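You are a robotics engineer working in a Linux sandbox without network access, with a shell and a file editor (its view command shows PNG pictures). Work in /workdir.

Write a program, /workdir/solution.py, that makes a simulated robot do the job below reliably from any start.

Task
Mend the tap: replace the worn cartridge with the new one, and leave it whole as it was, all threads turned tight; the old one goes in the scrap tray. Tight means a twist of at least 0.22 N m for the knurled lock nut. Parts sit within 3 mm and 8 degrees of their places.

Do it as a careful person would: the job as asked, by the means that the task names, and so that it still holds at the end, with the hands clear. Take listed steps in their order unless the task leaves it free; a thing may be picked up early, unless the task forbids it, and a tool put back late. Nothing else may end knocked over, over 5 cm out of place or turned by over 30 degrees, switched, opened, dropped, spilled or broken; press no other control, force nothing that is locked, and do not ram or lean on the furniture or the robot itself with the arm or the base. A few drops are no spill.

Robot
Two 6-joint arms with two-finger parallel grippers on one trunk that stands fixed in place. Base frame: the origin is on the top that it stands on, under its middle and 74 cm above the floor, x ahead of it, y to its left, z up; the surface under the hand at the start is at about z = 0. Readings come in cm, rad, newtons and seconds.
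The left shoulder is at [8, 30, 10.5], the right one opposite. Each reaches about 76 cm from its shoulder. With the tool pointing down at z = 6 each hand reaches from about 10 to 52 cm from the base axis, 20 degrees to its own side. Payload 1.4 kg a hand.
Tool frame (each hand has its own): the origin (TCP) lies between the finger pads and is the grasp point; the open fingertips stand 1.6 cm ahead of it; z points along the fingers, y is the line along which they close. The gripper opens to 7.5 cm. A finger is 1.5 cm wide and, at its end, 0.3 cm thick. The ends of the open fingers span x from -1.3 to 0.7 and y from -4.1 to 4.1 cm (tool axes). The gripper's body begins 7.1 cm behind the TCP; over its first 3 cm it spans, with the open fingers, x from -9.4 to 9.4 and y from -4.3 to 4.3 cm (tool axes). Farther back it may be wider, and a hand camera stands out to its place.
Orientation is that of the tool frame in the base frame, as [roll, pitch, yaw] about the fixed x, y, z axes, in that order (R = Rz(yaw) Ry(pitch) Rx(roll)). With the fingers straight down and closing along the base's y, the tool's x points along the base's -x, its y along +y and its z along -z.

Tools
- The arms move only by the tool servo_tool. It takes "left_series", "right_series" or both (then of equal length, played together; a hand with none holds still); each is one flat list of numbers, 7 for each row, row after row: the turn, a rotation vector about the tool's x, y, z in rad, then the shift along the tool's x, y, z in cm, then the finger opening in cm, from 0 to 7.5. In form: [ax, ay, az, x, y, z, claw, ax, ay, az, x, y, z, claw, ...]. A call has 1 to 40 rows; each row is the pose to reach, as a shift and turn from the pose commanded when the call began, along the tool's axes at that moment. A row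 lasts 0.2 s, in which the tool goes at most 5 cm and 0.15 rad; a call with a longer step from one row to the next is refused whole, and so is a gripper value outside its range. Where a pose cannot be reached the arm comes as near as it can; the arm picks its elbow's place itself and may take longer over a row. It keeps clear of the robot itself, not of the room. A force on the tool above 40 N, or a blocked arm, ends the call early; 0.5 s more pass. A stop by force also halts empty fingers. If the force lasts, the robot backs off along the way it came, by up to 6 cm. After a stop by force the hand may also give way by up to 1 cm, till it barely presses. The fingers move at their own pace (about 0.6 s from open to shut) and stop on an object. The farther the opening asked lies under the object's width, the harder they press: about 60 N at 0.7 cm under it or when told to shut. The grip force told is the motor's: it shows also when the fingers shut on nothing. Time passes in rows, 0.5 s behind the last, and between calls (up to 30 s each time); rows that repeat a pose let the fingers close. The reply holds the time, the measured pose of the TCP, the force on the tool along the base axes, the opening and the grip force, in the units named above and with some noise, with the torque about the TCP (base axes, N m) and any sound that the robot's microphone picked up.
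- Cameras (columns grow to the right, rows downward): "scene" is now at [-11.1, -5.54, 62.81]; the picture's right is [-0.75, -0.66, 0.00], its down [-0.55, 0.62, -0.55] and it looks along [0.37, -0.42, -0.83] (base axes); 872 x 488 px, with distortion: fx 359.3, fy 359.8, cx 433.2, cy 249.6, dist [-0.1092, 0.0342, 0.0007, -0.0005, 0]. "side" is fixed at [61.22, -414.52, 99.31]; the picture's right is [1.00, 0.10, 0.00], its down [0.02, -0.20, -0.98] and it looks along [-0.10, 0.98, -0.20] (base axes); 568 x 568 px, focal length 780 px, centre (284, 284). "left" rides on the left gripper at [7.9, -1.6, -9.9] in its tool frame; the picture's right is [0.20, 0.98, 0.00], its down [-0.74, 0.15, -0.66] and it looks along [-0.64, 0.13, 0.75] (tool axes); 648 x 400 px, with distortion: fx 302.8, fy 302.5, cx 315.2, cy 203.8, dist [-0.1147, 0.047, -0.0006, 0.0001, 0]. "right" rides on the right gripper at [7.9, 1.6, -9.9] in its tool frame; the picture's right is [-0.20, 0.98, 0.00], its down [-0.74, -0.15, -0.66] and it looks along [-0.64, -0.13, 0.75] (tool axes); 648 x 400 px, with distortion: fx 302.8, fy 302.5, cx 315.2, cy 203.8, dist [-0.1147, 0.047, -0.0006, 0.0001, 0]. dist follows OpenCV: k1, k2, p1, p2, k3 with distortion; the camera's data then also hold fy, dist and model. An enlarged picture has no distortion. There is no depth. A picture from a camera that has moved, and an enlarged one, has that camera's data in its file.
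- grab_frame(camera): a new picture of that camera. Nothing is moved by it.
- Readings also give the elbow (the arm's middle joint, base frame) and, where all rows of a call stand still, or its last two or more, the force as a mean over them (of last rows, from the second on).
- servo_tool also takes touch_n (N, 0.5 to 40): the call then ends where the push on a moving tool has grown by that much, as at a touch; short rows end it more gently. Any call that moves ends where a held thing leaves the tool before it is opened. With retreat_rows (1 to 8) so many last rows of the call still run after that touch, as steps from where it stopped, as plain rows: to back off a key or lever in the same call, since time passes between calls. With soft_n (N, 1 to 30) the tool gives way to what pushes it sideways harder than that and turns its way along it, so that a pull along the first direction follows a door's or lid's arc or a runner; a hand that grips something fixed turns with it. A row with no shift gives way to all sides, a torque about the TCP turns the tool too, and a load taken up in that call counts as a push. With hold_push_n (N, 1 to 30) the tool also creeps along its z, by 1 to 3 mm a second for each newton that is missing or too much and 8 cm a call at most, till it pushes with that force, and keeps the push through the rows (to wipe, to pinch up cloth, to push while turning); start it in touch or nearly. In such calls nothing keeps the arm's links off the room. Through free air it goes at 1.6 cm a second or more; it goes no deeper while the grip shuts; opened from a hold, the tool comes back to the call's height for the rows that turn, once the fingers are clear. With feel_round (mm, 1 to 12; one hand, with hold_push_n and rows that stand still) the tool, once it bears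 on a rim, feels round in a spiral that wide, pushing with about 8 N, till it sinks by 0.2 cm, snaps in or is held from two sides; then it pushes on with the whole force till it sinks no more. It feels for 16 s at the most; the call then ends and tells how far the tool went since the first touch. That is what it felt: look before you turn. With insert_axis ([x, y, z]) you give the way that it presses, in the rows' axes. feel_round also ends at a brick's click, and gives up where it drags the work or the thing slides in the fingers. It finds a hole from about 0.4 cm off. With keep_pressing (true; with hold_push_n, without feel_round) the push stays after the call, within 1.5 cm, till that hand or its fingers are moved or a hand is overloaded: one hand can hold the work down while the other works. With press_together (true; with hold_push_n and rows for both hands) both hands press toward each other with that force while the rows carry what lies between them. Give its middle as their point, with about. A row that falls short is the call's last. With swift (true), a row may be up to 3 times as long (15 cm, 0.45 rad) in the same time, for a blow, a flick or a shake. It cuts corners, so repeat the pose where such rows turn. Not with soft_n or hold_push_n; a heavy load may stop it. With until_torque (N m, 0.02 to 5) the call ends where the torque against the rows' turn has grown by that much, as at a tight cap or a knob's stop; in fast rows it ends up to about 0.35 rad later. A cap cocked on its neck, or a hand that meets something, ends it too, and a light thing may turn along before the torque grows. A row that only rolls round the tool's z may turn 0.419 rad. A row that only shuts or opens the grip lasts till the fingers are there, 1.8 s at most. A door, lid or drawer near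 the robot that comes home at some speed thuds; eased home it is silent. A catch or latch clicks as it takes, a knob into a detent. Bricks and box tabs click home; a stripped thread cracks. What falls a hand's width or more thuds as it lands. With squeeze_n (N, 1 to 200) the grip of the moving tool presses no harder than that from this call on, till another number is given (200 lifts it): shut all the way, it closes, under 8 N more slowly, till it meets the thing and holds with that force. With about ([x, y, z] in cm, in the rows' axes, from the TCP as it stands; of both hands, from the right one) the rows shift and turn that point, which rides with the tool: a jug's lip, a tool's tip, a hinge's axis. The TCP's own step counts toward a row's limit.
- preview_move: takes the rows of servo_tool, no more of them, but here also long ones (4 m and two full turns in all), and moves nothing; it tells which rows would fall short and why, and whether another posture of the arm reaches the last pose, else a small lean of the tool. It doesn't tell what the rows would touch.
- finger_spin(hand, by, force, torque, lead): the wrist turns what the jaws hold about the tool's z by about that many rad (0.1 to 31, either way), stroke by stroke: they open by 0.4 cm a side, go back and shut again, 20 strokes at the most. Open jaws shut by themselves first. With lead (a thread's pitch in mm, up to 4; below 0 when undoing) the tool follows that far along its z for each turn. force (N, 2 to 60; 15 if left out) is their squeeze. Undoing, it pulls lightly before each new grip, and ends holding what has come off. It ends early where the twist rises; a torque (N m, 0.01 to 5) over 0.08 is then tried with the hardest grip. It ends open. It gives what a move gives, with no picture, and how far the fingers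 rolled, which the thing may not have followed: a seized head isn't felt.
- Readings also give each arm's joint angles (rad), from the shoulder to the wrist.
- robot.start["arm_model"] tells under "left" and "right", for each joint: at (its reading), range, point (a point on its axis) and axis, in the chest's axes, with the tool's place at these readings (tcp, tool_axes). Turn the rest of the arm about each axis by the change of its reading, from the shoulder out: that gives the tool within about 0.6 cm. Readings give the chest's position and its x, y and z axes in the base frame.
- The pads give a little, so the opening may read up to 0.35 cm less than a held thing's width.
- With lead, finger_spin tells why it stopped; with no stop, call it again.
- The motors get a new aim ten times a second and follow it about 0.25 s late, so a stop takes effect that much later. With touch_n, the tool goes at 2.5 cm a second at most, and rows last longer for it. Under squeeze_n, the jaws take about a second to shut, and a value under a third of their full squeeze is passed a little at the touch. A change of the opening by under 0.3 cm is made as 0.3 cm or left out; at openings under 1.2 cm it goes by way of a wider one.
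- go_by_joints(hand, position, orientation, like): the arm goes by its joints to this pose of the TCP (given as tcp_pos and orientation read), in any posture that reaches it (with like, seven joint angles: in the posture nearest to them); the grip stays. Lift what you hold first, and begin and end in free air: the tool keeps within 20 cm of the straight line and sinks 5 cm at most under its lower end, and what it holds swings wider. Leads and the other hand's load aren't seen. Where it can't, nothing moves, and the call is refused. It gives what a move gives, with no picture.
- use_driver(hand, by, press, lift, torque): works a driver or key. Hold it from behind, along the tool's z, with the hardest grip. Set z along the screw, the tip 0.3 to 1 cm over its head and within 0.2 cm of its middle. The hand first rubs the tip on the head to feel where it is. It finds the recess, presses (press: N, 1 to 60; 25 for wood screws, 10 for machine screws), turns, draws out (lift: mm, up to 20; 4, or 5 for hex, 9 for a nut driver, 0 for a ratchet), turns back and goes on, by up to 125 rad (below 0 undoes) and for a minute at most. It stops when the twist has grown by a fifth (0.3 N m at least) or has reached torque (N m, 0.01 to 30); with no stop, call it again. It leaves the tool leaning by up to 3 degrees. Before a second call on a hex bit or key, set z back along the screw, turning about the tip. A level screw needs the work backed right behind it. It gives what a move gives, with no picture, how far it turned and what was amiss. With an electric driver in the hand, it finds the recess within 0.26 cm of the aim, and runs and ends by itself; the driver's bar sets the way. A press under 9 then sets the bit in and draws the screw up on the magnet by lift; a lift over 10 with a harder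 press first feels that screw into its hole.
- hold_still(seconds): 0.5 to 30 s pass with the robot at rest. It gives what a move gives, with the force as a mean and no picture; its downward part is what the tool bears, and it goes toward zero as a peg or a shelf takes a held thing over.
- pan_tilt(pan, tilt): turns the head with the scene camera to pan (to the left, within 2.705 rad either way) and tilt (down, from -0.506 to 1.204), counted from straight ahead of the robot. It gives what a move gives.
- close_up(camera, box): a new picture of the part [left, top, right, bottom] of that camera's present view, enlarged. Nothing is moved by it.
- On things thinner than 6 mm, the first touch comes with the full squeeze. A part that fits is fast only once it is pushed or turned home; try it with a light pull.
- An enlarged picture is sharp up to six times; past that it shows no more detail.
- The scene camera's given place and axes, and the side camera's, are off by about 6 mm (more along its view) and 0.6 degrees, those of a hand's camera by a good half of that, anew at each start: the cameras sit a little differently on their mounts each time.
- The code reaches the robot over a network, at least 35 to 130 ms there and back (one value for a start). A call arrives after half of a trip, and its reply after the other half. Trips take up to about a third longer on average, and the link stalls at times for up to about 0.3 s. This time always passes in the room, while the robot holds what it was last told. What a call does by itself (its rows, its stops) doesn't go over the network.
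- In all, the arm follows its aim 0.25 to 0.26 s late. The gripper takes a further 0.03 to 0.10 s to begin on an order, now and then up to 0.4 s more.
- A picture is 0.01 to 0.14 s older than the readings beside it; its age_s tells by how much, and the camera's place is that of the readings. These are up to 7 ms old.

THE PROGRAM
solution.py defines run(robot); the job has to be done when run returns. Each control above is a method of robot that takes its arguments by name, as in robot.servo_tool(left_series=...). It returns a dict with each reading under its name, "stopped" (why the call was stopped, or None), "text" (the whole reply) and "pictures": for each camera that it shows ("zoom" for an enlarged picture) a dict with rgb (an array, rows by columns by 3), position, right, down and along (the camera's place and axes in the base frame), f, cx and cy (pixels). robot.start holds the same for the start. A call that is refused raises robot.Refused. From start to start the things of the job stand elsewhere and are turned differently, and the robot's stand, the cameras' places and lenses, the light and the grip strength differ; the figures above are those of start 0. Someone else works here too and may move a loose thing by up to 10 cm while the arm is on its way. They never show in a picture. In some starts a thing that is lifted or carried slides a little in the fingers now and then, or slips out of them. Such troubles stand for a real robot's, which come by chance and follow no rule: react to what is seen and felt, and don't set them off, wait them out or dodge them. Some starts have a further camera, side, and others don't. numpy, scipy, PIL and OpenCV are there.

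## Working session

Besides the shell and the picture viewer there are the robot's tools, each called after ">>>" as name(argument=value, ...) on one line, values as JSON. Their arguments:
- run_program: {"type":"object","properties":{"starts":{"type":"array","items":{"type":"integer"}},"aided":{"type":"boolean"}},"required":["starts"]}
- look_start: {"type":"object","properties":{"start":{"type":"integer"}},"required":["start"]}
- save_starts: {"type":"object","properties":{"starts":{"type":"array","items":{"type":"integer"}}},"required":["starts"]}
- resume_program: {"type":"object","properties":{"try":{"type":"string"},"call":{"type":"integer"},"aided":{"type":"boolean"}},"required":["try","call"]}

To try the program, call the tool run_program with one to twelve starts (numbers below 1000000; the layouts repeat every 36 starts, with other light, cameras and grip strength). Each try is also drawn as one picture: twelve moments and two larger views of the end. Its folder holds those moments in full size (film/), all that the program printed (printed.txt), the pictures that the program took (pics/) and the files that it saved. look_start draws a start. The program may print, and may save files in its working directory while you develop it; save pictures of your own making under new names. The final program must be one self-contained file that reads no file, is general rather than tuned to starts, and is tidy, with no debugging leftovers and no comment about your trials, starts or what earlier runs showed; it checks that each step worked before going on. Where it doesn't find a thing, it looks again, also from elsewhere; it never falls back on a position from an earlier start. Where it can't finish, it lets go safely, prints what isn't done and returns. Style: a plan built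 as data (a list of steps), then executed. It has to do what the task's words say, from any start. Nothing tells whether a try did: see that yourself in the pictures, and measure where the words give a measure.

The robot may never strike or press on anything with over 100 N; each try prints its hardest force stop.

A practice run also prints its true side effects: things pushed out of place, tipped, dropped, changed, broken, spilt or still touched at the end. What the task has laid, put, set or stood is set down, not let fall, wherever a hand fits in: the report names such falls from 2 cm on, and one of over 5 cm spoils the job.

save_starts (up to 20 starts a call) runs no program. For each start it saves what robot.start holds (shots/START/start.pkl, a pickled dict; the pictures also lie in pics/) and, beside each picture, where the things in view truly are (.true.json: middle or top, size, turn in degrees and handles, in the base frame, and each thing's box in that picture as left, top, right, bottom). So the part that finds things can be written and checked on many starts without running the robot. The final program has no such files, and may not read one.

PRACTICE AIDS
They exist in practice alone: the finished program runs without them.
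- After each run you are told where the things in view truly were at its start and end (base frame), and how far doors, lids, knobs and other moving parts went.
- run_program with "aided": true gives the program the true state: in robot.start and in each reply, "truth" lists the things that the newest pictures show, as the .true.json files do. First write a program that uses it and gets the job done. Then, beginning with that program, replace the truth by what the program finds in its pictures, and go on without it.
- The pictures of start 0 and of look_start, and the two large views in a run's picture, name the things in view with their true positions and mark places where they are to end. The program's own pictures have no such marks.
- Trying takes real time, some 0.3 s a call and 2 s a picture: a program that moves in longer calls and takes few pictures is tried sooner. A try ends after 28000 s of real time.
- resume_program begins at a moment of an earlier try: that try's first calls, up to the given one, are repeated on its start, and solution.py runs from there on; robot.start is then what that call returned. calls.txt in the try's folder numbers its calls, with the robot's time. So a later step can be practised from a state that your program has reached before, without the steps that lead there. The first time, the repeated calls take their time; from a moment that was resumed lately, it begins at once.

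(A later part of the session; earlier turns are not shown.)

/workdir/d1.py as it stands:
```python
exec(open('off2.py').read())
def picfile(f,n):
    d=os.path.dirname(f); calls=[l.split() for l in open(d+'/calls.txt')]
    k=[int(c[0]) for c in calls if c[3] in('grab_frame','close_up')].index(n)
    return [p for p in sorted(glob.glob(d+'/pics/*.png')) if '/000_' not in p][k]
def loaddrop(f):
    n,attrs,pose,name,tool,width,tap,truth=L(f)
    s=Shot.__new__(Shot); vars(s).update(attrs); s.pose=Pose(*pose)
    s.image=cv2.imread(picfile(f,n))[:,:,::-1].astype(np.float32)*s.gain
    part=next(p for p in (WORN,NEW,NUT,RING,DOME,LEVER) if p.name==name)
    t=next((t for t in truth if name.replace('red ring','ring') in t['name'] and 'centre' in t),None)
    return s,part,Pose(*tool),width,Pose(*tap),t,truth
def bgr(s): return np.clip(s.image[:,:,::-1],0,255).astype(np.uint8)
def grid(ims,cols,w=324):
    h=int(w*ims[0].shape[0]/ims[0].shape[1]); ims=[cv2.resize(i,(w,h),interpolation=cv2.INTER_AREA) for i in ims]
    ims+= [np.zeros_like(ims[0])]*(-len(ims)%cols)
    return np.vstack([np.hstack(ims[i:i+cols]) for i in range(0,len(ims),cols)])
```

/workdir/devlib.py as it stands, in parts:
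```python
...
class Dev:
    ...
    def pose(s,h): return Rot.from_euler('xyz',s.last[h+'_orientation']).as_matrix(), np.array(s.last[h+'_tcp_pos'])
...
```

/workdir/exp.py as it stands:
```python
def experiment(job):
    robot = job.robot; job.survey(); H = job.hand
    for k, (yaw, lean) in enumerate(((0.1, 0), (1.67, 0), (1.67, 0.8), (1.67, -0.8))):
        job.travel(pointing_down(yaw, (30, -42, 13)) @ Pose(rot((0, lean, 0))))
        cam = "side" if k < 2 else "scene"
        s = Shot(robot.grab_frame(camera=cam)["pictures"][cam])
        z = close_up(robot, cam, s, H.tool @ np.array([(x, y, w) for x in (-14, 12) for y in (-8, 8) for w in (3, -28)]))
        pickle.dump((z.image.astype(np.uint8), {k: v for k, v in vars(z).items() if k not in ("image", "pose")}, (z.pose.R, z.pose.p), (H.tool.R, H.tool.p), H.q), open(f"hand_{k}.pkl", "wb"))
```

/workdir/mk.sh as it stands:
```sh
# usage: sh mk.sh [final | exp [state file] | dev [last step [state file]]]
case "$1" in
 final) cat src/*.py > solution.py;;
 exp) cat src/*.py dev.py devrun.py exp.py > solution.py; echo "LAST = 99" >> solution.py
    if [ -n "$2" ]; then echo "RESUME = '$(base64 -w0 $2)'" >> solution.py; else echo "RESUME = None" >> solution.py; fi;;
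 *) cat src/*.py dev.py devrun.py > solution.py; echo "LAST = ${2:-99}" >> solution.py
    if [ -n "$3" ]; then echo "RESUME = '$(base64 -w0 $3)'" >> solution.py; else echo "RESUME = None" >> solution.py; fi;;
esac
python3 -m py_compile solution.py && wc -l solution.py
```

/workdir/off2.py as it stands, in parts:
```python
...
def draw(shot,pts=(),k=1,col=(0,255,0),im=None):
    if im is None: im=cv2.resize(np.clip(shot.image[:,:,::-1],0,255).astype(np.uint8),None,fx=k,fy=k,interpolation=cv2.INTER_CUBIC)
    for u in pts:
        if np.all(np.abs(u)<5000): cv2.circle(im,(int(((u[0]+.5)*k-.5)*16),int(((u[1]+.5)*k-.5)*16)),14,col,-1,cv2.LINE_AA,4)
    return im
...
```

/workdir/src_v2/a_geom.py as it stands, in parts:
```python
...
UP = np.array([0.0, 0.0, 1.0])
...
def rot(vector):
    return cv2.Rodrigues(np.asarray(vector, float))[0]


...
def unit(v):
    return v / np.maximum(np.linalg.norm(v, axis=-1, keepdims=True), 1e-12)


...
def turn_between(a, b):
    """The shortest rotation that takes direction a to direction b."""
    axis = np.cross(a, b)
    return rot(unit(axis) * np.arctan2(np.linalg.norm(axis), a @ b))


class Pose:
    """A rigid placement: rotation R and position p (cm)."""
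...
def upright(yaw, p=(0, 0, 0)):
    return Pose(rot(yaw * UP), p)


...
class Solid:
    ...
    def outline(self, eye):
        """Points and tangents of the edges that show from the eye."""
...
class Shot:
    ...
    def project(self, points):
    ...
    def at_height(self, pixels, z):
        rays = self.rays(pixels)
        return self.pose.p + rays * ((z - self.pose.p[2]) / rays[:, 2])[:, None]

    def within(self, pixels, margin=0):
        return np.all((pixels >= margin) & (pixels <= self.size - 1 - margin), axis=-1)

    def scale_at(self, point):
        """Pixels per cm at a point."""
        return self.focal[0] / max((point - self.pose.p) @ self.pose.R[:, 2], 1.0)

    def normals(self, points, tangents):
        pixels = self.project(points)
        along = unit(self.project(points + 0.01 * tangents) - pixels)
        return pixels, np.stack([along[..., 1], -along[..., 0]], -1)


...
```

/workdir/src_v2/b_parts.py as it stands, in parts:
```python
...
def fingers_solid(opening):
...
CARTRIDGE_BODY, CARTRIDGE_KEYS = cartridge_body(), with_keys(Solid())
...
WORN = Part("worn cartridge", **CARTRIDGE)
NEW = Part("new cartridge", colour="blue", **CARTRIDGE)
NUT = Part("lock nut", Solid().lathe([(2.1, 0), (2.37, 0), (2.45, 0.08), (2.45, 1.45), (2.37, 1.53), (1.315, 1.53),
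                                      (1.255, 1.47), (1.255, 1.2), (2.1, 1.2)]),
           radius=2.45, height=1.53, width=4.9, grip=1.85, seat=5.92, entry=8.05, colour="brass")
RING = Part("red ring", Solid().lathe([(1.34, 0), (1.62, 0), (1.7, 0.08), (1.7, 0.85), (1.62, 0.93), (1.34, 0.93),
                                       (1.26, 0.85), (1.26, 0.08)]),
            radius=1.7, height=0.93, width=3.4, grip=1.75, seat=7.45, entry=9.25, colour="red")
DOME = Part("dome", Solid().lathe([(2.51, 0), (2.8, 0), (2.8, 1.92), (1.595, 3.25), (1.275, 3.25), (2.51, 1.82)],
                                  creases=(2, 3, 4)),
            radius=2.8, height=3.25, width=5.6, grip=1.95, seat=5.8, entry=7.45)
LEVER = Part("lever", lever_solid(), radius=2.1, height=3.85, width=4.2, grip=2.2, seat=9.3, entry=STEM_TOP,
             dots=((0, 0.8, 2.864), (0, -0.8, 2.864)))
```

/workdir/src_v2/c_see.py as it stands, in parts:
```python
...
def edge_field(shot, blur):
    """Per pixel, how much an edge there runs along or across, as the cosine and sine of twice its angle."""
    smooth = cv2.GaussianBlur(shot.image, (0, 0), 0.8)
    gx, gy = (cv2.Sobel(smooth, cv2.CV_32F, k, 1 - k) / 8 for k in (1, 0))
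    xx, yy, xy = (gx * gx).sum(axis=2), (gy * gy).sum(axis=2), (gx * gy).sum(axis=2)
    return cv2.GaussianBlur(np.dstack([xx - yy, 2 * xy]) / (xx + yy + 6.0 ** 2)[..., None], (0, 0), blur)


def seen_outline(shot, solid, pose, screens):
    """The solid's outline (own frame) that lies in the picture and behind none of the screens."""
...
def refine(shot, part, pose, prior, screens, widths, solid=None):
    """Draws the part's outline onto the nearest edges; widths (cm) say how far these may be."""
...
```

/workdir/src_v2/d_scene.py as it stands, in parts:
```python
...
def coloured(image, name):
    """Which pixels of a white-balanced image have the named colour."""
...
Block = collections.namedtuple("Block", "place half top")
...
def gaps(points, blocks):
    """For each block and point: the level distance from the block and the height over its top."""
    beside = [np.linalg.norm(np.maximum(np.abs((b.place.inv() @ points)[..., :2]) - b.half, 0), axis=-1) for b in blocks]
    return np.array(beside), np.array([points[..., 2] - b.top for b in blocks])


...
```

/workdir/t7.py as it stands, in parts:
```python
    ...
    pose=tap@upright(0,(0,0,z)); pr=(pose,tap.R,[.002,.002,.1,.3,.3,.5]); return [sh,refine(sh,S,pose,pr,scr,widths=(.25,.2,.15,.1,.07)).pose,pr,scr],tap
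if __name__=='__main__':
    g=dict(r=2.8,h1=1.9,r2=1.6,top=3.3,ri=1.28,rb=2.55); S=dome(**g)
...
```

View /workdir/view/hand.jpg

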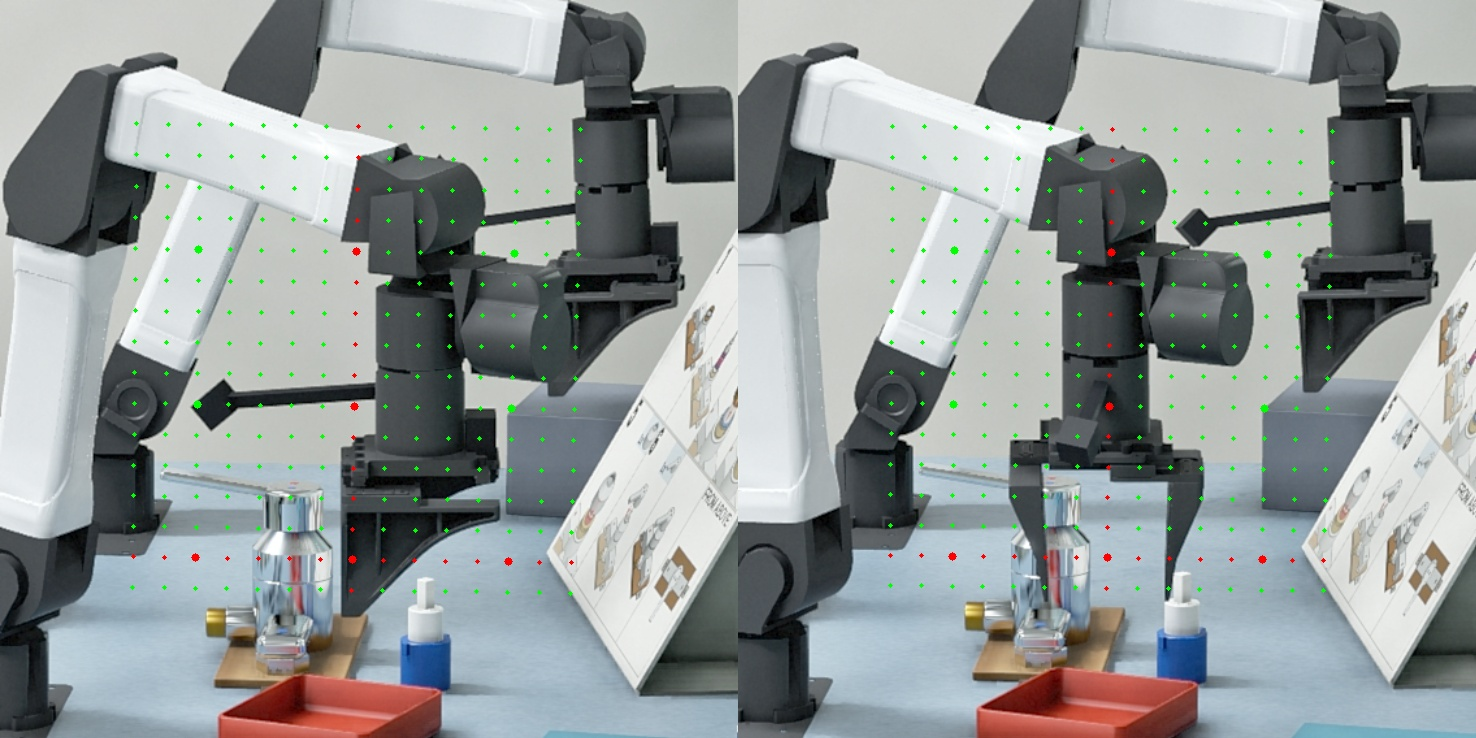

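View /workdir/view/hand2.jpg

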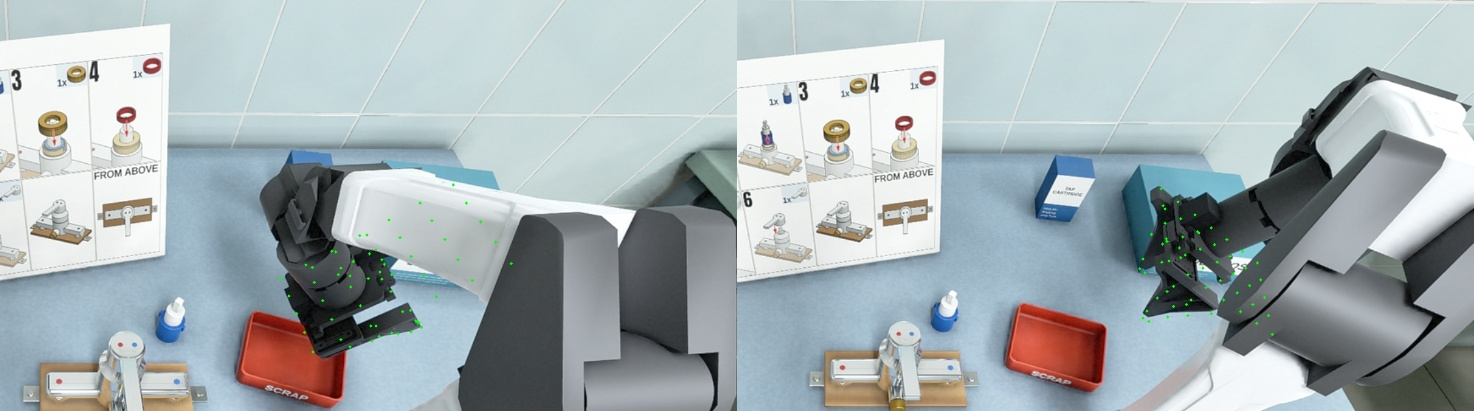

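```bash
cd /workdir
cat > s1.py <<'E'
exec(open('d1.py').read())
import functools, time
from numpy.lib.stride_tricks import sliding_window_view
def spread_directions(count):
    k = np.arange(count) + 0.5
    z, around = 1 - 2 * k / count, np.pi * (1 + 5 ** 0.5) * k
    return np.c_[np.sqrt(1 - z * z)[:, None] * np.c_[np.cos(around), np.sin(around)], z]
EYES = spread_directions(200)
def body(part): return CARTRIDGE_BODY if part.keyed and 0 else part.solid
def middle(part):
    P = part.solid.edges[:, :3]; return (P.min(0) + P.max(0)) / 2
@functools.cache
def sketches(part):
    rows = []
    for eye in EYES:
        points, tangents = part.solid.outline(middle(part) + 20 * eye)
        kept = np.unique(np.round(points / 0.3), axis=0, return_index=True)[1]
        kept = np.random.default_rng(0).permutation(kept)
        kept = np.resize(kept, 56)
        rows.append(np.c_[points[kept] - middle(part), tangents[kept]])
    return np.array(rows)
@functools.cache
def attitudes(part):
    if part is LEVER:
        rests = unit(np.array([(0, 0, 1), (-0.09, 0, -1), (-0.13, 1, 0), (-0.13, -1, 0)]))
        tips = [np.eye(3)] + [rot(0.25 * rot(a * UP)[0]) for a in np.arange(6) * np.pi / 3]
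        return np.array([rot(yaw * UP) @ tip @ turn_between(up, UP) for up in rests for tip in tips for yaw in np.radians(np.arange(0, 360, 5))])
    count = {RING: 200, NUT: 300, DOME: 300}.get(part, 500)
    axes = np.vstack([UP, (1e-3,0,-1), spread_directions(count), [rot(a * UP)[0] for a in np.radians(np.arange(0, 360, 9))]])
    if part is RING: axes = axes[axes[:, 2] >= 0]
    return np.array([turn_between(UP, axis) for axis in unit(axes)])
def edge_maps(shot, gate, width):
    field = edge_field(shot, 0.5) * gate[..., None]
    a = np.arange(8) * np.pi / 4
    maps = np.maximum(field @ np.float32([np.cos(a), np.sin(a)]), 0) ** 2
    k = cv2.getStructuringElement(cv2.MORPH_ELLIPSE, (2 * width + 1,) * 2)
    maps = np.dstack([cv2.GaussianBlur(cv2.dilate(np.ascontiguousarray(maps[..., i]), k), (0, 0), 0.6 * width) for i in range(8)])
    return maps - 0.6 * maps.mean(axis=2, keepdims=True)
def gate_of(shot, part, screens):
    im = shot.image
    if part is RING: m = coloured(im, 'red')
    elif part is NUT: m = coloured(im, 'brass')
    elif part is WORN: m = coloured(im, 'wood') | ((im[..., 0] > im[..., 2] + 8) & ~coloured(im, 'red'))
    elif part is NEW: m = coloured(im, 'blue') | (im.min(axis=2) > 130)
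    else: m = ~(coloured(im, 'red') | coloured(im, 'blue') | coloured(im, 'brass'))
    return cv2.dilate(m.astype(np.float32), np.ones((7, 7)))
STEP = 0.22; W = 15
def search(shot, part, places, screens):
    """places: points under the part (its lowest point's height)."""
    Rs = attitudes(part); sk = sketches(part); mid = middle(part)
    hull = part.solid.edges[::3, :3] - mid
    lift = -(Rs[:, 2] @ hull.T).min(axis=1)
    maps = edge_maps(shot, gate_of(shot, part, screens), 2)
    found = []
    for place in places:
        centres = place + lift[:, None] * UP
        if not shot.within(shot.project(centres.mean(0)), 0): continue
        pitch = STEP * shot.scale_at(centres.mean(0))
        eye = np.einsum('oij,oi->oj', Rs, unit(shot.pose.p - centres))
        rows = sk[np.argmax(eye @ EYES.T, axis=1)]
        P = rows[..., :3] @ Rs.transpose(0, 2, 1) + centres[:, None]; T = rows[..., 3:] @ Rs.transpose(0, 2, 1)
        px, nm = shot.normals(P, T)
        low = px.min(axis=(0, 1)); cell = np.round((px - low) / pitch).astype(int)
        nx, ny = np.minimum(cell.max(axis=(0, 1)) + W, 400); cell = np.minimum(cell, [nx - W, ny - W])
        g = low + pitch * (np.stack(np.meshgrid(np.arange(nx), np.arange(ny)), -1) - W // 2)
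        gf = g.astype(np.float32)
        patch = np.concatenate([cv2.remap(np.ascontiguousarray(maps[..., i:i+4]), gf[..., 0], gf[..., 1], cv2.INTER_LINEAR).transpose(2, 0, 1) for i in (0, 4)])
        if (patch.max(0) > 0.3).sum() < 25: continue
        b = np.round(np.arctan2(nm[..., 1], nm[..., 0]) * 8 / np.pi).astype(int) % 8
        win = sliding_window_view(patch, (W, W), axis=(1, 2))
        sc = sum(win[b[:, n], cell[:, n, 1], cell[:, n, 0]] for n in range(px.shape[1])) / px.shape[1]
        best = sc.reshape(len(Rs), -1).max(1)
        for o in np.argsort(-best)[:3]:
            iy, ix = np.unravel_index(sc[o].argmax(), (W, W))
            c = shot.at_height(shot.project(centres[o]) + pitch * (np.array([ix, iy]) - W // 2), centres[o, 2])[0]
            found.append((best[o], Pose(Rs[o], c - Rs[o] @ mid)))
    return sorted(found, key=lambda f: -f[0])
def tap_blocks(tap): return [Block(tap, (4.6, 12.4), 1.0), Block(tap, (2.0, 9.2), 3.8), Block(tap, (2.8, 2.8), 9.2), Block(tap @ upright(0, (-4, 0, 0)), (3.0, 1.3), 4.5)]
def places_near(around, reach, blocks):
    g = np.arange(-reach, reach + .1, 2.5); P = np.array([around + (x, y, 0) for x in g for y in g if np.hypot(x, y) <= reach])
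    beside, above = gaps(P, blocks); top = np.where(beside < 2.5, -above, 0).max(0)
    return [p + z * UP for p, t in zip(P, top) for z in np.arange(0, t + .1, 1.8)]
def refine_any(shot, part, guess, screens):
    prior = guess, np.eye(3), [0.2] * 3 + [1, 1, 1]
    return refine(shot, part, guess, prior, screens, (0.3, 0.2, 0.12, 0.08, 0.06))
def truth_mid(t, tap, truth_tap): return np.array(t['centre']) + (tap.p - truth_tap)
def one(f):
    s, part, tool, w, tap, t, truth = loaddrop(f)
    if t is None: return None
    ttap = np.array([23.5, -10 if abs(tap.p[1] + 10) < 4 else -20, 0]); c = np.array(t['centre']) + tap.p - ttap
    if not s.within(s.project(c), 15): return None
    screens = [(tool, fingers_solid(w))]
    t0 = time.process_time(); found = search(s, part, places_near(tool.p * [1, 1, 0], 13, tap_blocks(tap)), screens); t1 = time.process_time()
    kept = []
    for sc, p in found:
        if all(np.linalg.norm(p @ middle(part) - q @ middle(part)) > 1.0 or np.linalg.norm(p.R[:, 2] - q.R[:, 2]) > 0.4 or (part is LEVER and np.linalg.norm(p.R[:, 0] - q.R[:, 0]) > .3) for _, q in kept): kept.append((sc, p))
        if len(kept) == 14: break
    fits = [refine_any(s, part, p, screens) for _, p in kept]
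    def good(p):
        tl = np.degrees(p.tilt); tt = t['tilt']
        if part is RING: tl, tt = min(tl, 180 - tl), min(tt, 180 - tt)
        return np.linalg.norm(p @ middle(part) - c) < 1.3 and abs(tl - tt) < 15
    ok = [good(x.pose) for x in fits]; order = np.argsort([-x.support for x in fits])
    rank = next((i for i, o in enumerate(order) if ok[o]), -1); raw = ok.index(True) if any(ok) else -1
    im = bgr(s)
    if fits: im = draw(s, s.project(fits[order[0]].pose @ seen_outline(s, part.solid, fits[order[0]].pose, screens)[0]))
    cv2.circle(im, tuple(s.project(c).astype(int)), 4, (0, 0, 255), -1); cv2.putText(im, f[14:-4].replace('/drop', ''), (5, 30), 0, 1, (0, 255, 255), 2)
    cv2.imwrite('view/s/' + f[14:-4].replace('/drop', '') + '.jpg', im)
    return f"{f[14:-4].replace('/drop',''):7} {part.name[:6]} tilt {t['tilt']:3} z {t['centre'][2]:4} d {np.linalg.norm((c - tool.p)[:2]):4.1f} raw {raw:2} rank {rank:2} sup ok {max([x.support for x, o in zip(fits, ok) if o], default=0):.2f} bad {max([x.support for x, o in zip(fits, ok) if not o], default=0):.2f} t {t1 - t0:.1f} {time.process_time() - t1:.1f}"
if __name__ == '__main__':
    import multiprocessing as mp; os.makedirs('view/s', exist_ok=True); cv2.setNumThreads(1)
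    with mp.Pool(os.cpu_count()) as pool: res = [r for r in pool.map(one, sorted(glob.glob('runs/021_*/drop_*.pkl')), 4) if r]
    bad = [r for r in res if 'rank  0' not in r]; print(len(res), 'bad', len(bad)); print('\n'.join(sorted(bad, key=lambda r: r[8:]))); open('view/s/all.txt', 'w').write('\n'.join(sorted(res, key=lambda r: r[8:])))
E
nproc; time OMP_NUM_THREADS=1 OPENBLAS_NUM_THREADS=1 python3 s1.py
```

```text
2
139 bad 44
3_046   dome tilt   0 z  1.7 d 13.9 raw  0 rank  4 sup ok 0.52 bad 0.64 t 0.7 0.4
0_046   dome tilt   0 z  1.7 d 14.8 raw -1 rank -1 sup ok 0.00 bad 0.71 t 1.1 0.5
16_046  dome tilt   0 z  1.7 d 28.3 raw -1 rank -1 sup ok 0.00 bad 0.67 t 1.3 0.4
9_041   dome tilt   0 z  7.6 d  1.1 raw -1 rank -1 sup ok 0.00 bad 0.74 t 2.0 0.5
10_053  dome tilt   0 z  7.6 d  3.1 raw -1 rank -1 sup ok 0.00 bad 0.69 t 2.0 0.5
9_038   dome tilt   0 z  7.6 d  4.8 raw  1 rank  5 sup ok 0.54 bad 0.87 t 1.6 0.5
14_046  dome tilt  90 z  2.8 d 54.4 raw -1 rank -1 sup ok 0.00 bad 0.72 t 1.7 0.4
8_053   dome tilt 163 z  2.1 d  0.9 raw  0 rank  1 sup ok 0.86 bad 0.89 t 1.2 0.4
8_046   dome tilt 163 z  2.1 d  6.5 raw  0 rank  2 sup ok 0.79 bad 0.81 t 1.1 0.5
3_025   lever tilt   0 z  1.9 d  2.6 raw  0 rank  1 sup ok 0.62 bad 0.65 t 4.6 0.5
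9_025   lever tilt  84 z  5.8 d  3.6 raw -1 rank -1 sup ok 0.00 bad 0.55 t 3.1 0.5
7_028   lever tilt  90 z  1.7 d  2.9 raw  1 rank  2 sup ok 0.66 bad 0.73 t 4.1 0.5
10_025  lever tilt  90 z  1.7 d 11.9 raw  0 rank  4 sup ok 0.50 bad 0.65 t 4.6 0.5
5_032   lever tilt 175 z  1.4 d  3.3 raw -1 rank -1 sup ok 0.00 bad 0.52 t 2.7 0.4
16_116  lock n tilt   0 z  0.8 d  0.8 raw  0 rank  1 sup ok 0.81 bad 0.87 t 1.0 0.3
11_120  lock n tilt   0 z  0.8 d  1.6 raw  0 rank  1 sup ok 0.79 bad 0.82 t 0.7 0.3
16_109  lock n tilt   0 z  0.8 d  2.4 raw  3 rank  1 sup ok 0.89 bad 0.90 t 0.5 0.3
1_124   lock n tilt   0 z  4.3 d  0.7 raw  7 rank  1 sup ok 0.79 bad 0.80 t 1.6 0.3
0_133   lock n tilt 169 z  1.2 d  0.4 raw  2 rank  3 sup ok 0.72 bad 0.81 t 1.3 0.3
0_137   lock n tilt 169 z  1.2 d  1.6 raw  0 rank  1 sup ok 0.73 bad 0.77 t 1.1 0.3
0_130   lock n tilt 169 z  1.2 d  1.9 raw  1 rank  7 sup ok 0.67 bad 0.76 t 1.7 0.3
14_109  lock n tilt 180 z  0.8 d 17.8 raw -1 rank -1 sup ok 0.00 bad 0.76 t 1.0 0.3
7_168   new ca tilt   0 z  3.8 d  0.1 raw  2 rank  3 sup ok 0.72 bad 0.81 t 1.2 0.7
7_172   new ca tilt   0 z  3.8 d  2.1 raw  2 rank  3 sup ok 0.56 bad 0.77 t 1.0 0.8
7_165   new ca tilt   0 z  3.8 d  6.4 raw  3 rank  3 sup ok 0.66 bad 0.83 t 1.9 0.7
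14_148  new ca tilt   0 z  3.8 d  8.4 raw  3 rank  2 sup ok 0.54 bad 0.68 t 1.1 0.7
3_067   red ri tilt   0 z  0.5 d  0.8 raw -1 rank -1 sup ok 0.00 bad 0.90 t 0.3 0.3
16_066  red ri tilt   0 z  0.5 d  1.0 raw  0 rank  1 sup ok 0.91 bad 0.96 t 0.6 0.3
3_074   red ri tilt   0 z  0.5 d  1.0 raw  1 rank  1 sup ok 0.62 bad 0.77 t 0.3 0.3
7_074   red ri tilt   0 z  0.5 d  1.1 raw -1 rank -1 sup ok 0.00 bad 0.77 t 0.5 0.3
7_070   red ri tilt   0 z  0.5 d  1.9 raw -1 rank -1 sup ok 0.00 bad 0.88 t 0.5 0.3
11_067  red ri tilt   0 z  0.5 d  4.0 raw  0 rank  1 sup ok 0.84 bad 0.86 t 0.4 0.3
8_070   red ri tilt   0 z  4.0 d  0.4 raw  2 rank  1 sup ok 0.67 bad 0.76 t 0.7 0.4
14_062  red ri tilt   0 z  4.0 d  0.7 raw  4 rank  2 sup ok 0.61 bad 0.70 t 0.8 0.3
14_066  red ri tilt   0 z  4.0 d  1.1 raw  3 rank  3 sup ok 0.62 bad 0.76 t 0.9 0.3
5_067   red ri tilt  30 z  9.1 d  7.6 raw  0 rank  1 sup ok 0.61 bad 0.76 t 0.7 0.3
0_066   red ri tilt 180 z  0.5 d  1.0 raw -1 rank -1 sup ok 0.00 bad 0.80 t 0.3 0.3
1_074   red ri tilt 180 z  0.5 d  1.7 raw  1 rank  2 sup ok 0.87 bad 0.93 t 0.5 0.3
1_067   red ri tilt 180 z  0.5 d  5.0 raw -1 rank -1 sup ok 0.00 bad 0.83 t 0.6 0.3
0_059   red ri tilt 180 z  0.5 d  5.7 raw  9 rank  5 sup ok 0.40 bad 0.96 t 0.4 0.3
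8_141   worn c tilt  32 z  9.8 d  0.6 raw 11 rank 12 sup ok 0.54 bad 0.72 t 2.7 0.7
8_145   worn c tilt  32 z  9.8 d  1.4 raw -1 rank -1 sup ok 0.00 bad 0.85 t 2.8 0.7
11_138  worn c tilt  49 z  9.4 d  6.9 raw -1 rank -1 sup ok 0.00 bad 0.61 t 2.5 0.8
7_142   worn c tilt  61 z  3.6 d  0.4 raw  0 rank  3 sup ok 0.59 bad 0.76 t 1.1 0.7
real	2m35.304s
user	5m3.364s
sys	0m0.875s
```

```bash
cd /workdir && python3 - <<'E'
exec(open('/workdir/d1.py').read())
n='3_046 9_041 10_053 9_038 8_053 3_025 7_028 10_025 5_032 16_116 0_130 7_168 3_067 7_070 0_059 8_070 8_141 8_145 11_138 7_142'.split()
cv2.imwrite('view/a.jpg',grid([cv2.imread(f'view/s/{k}.jpg') for k in n],4,440))
E
```

```text
(no output)
```

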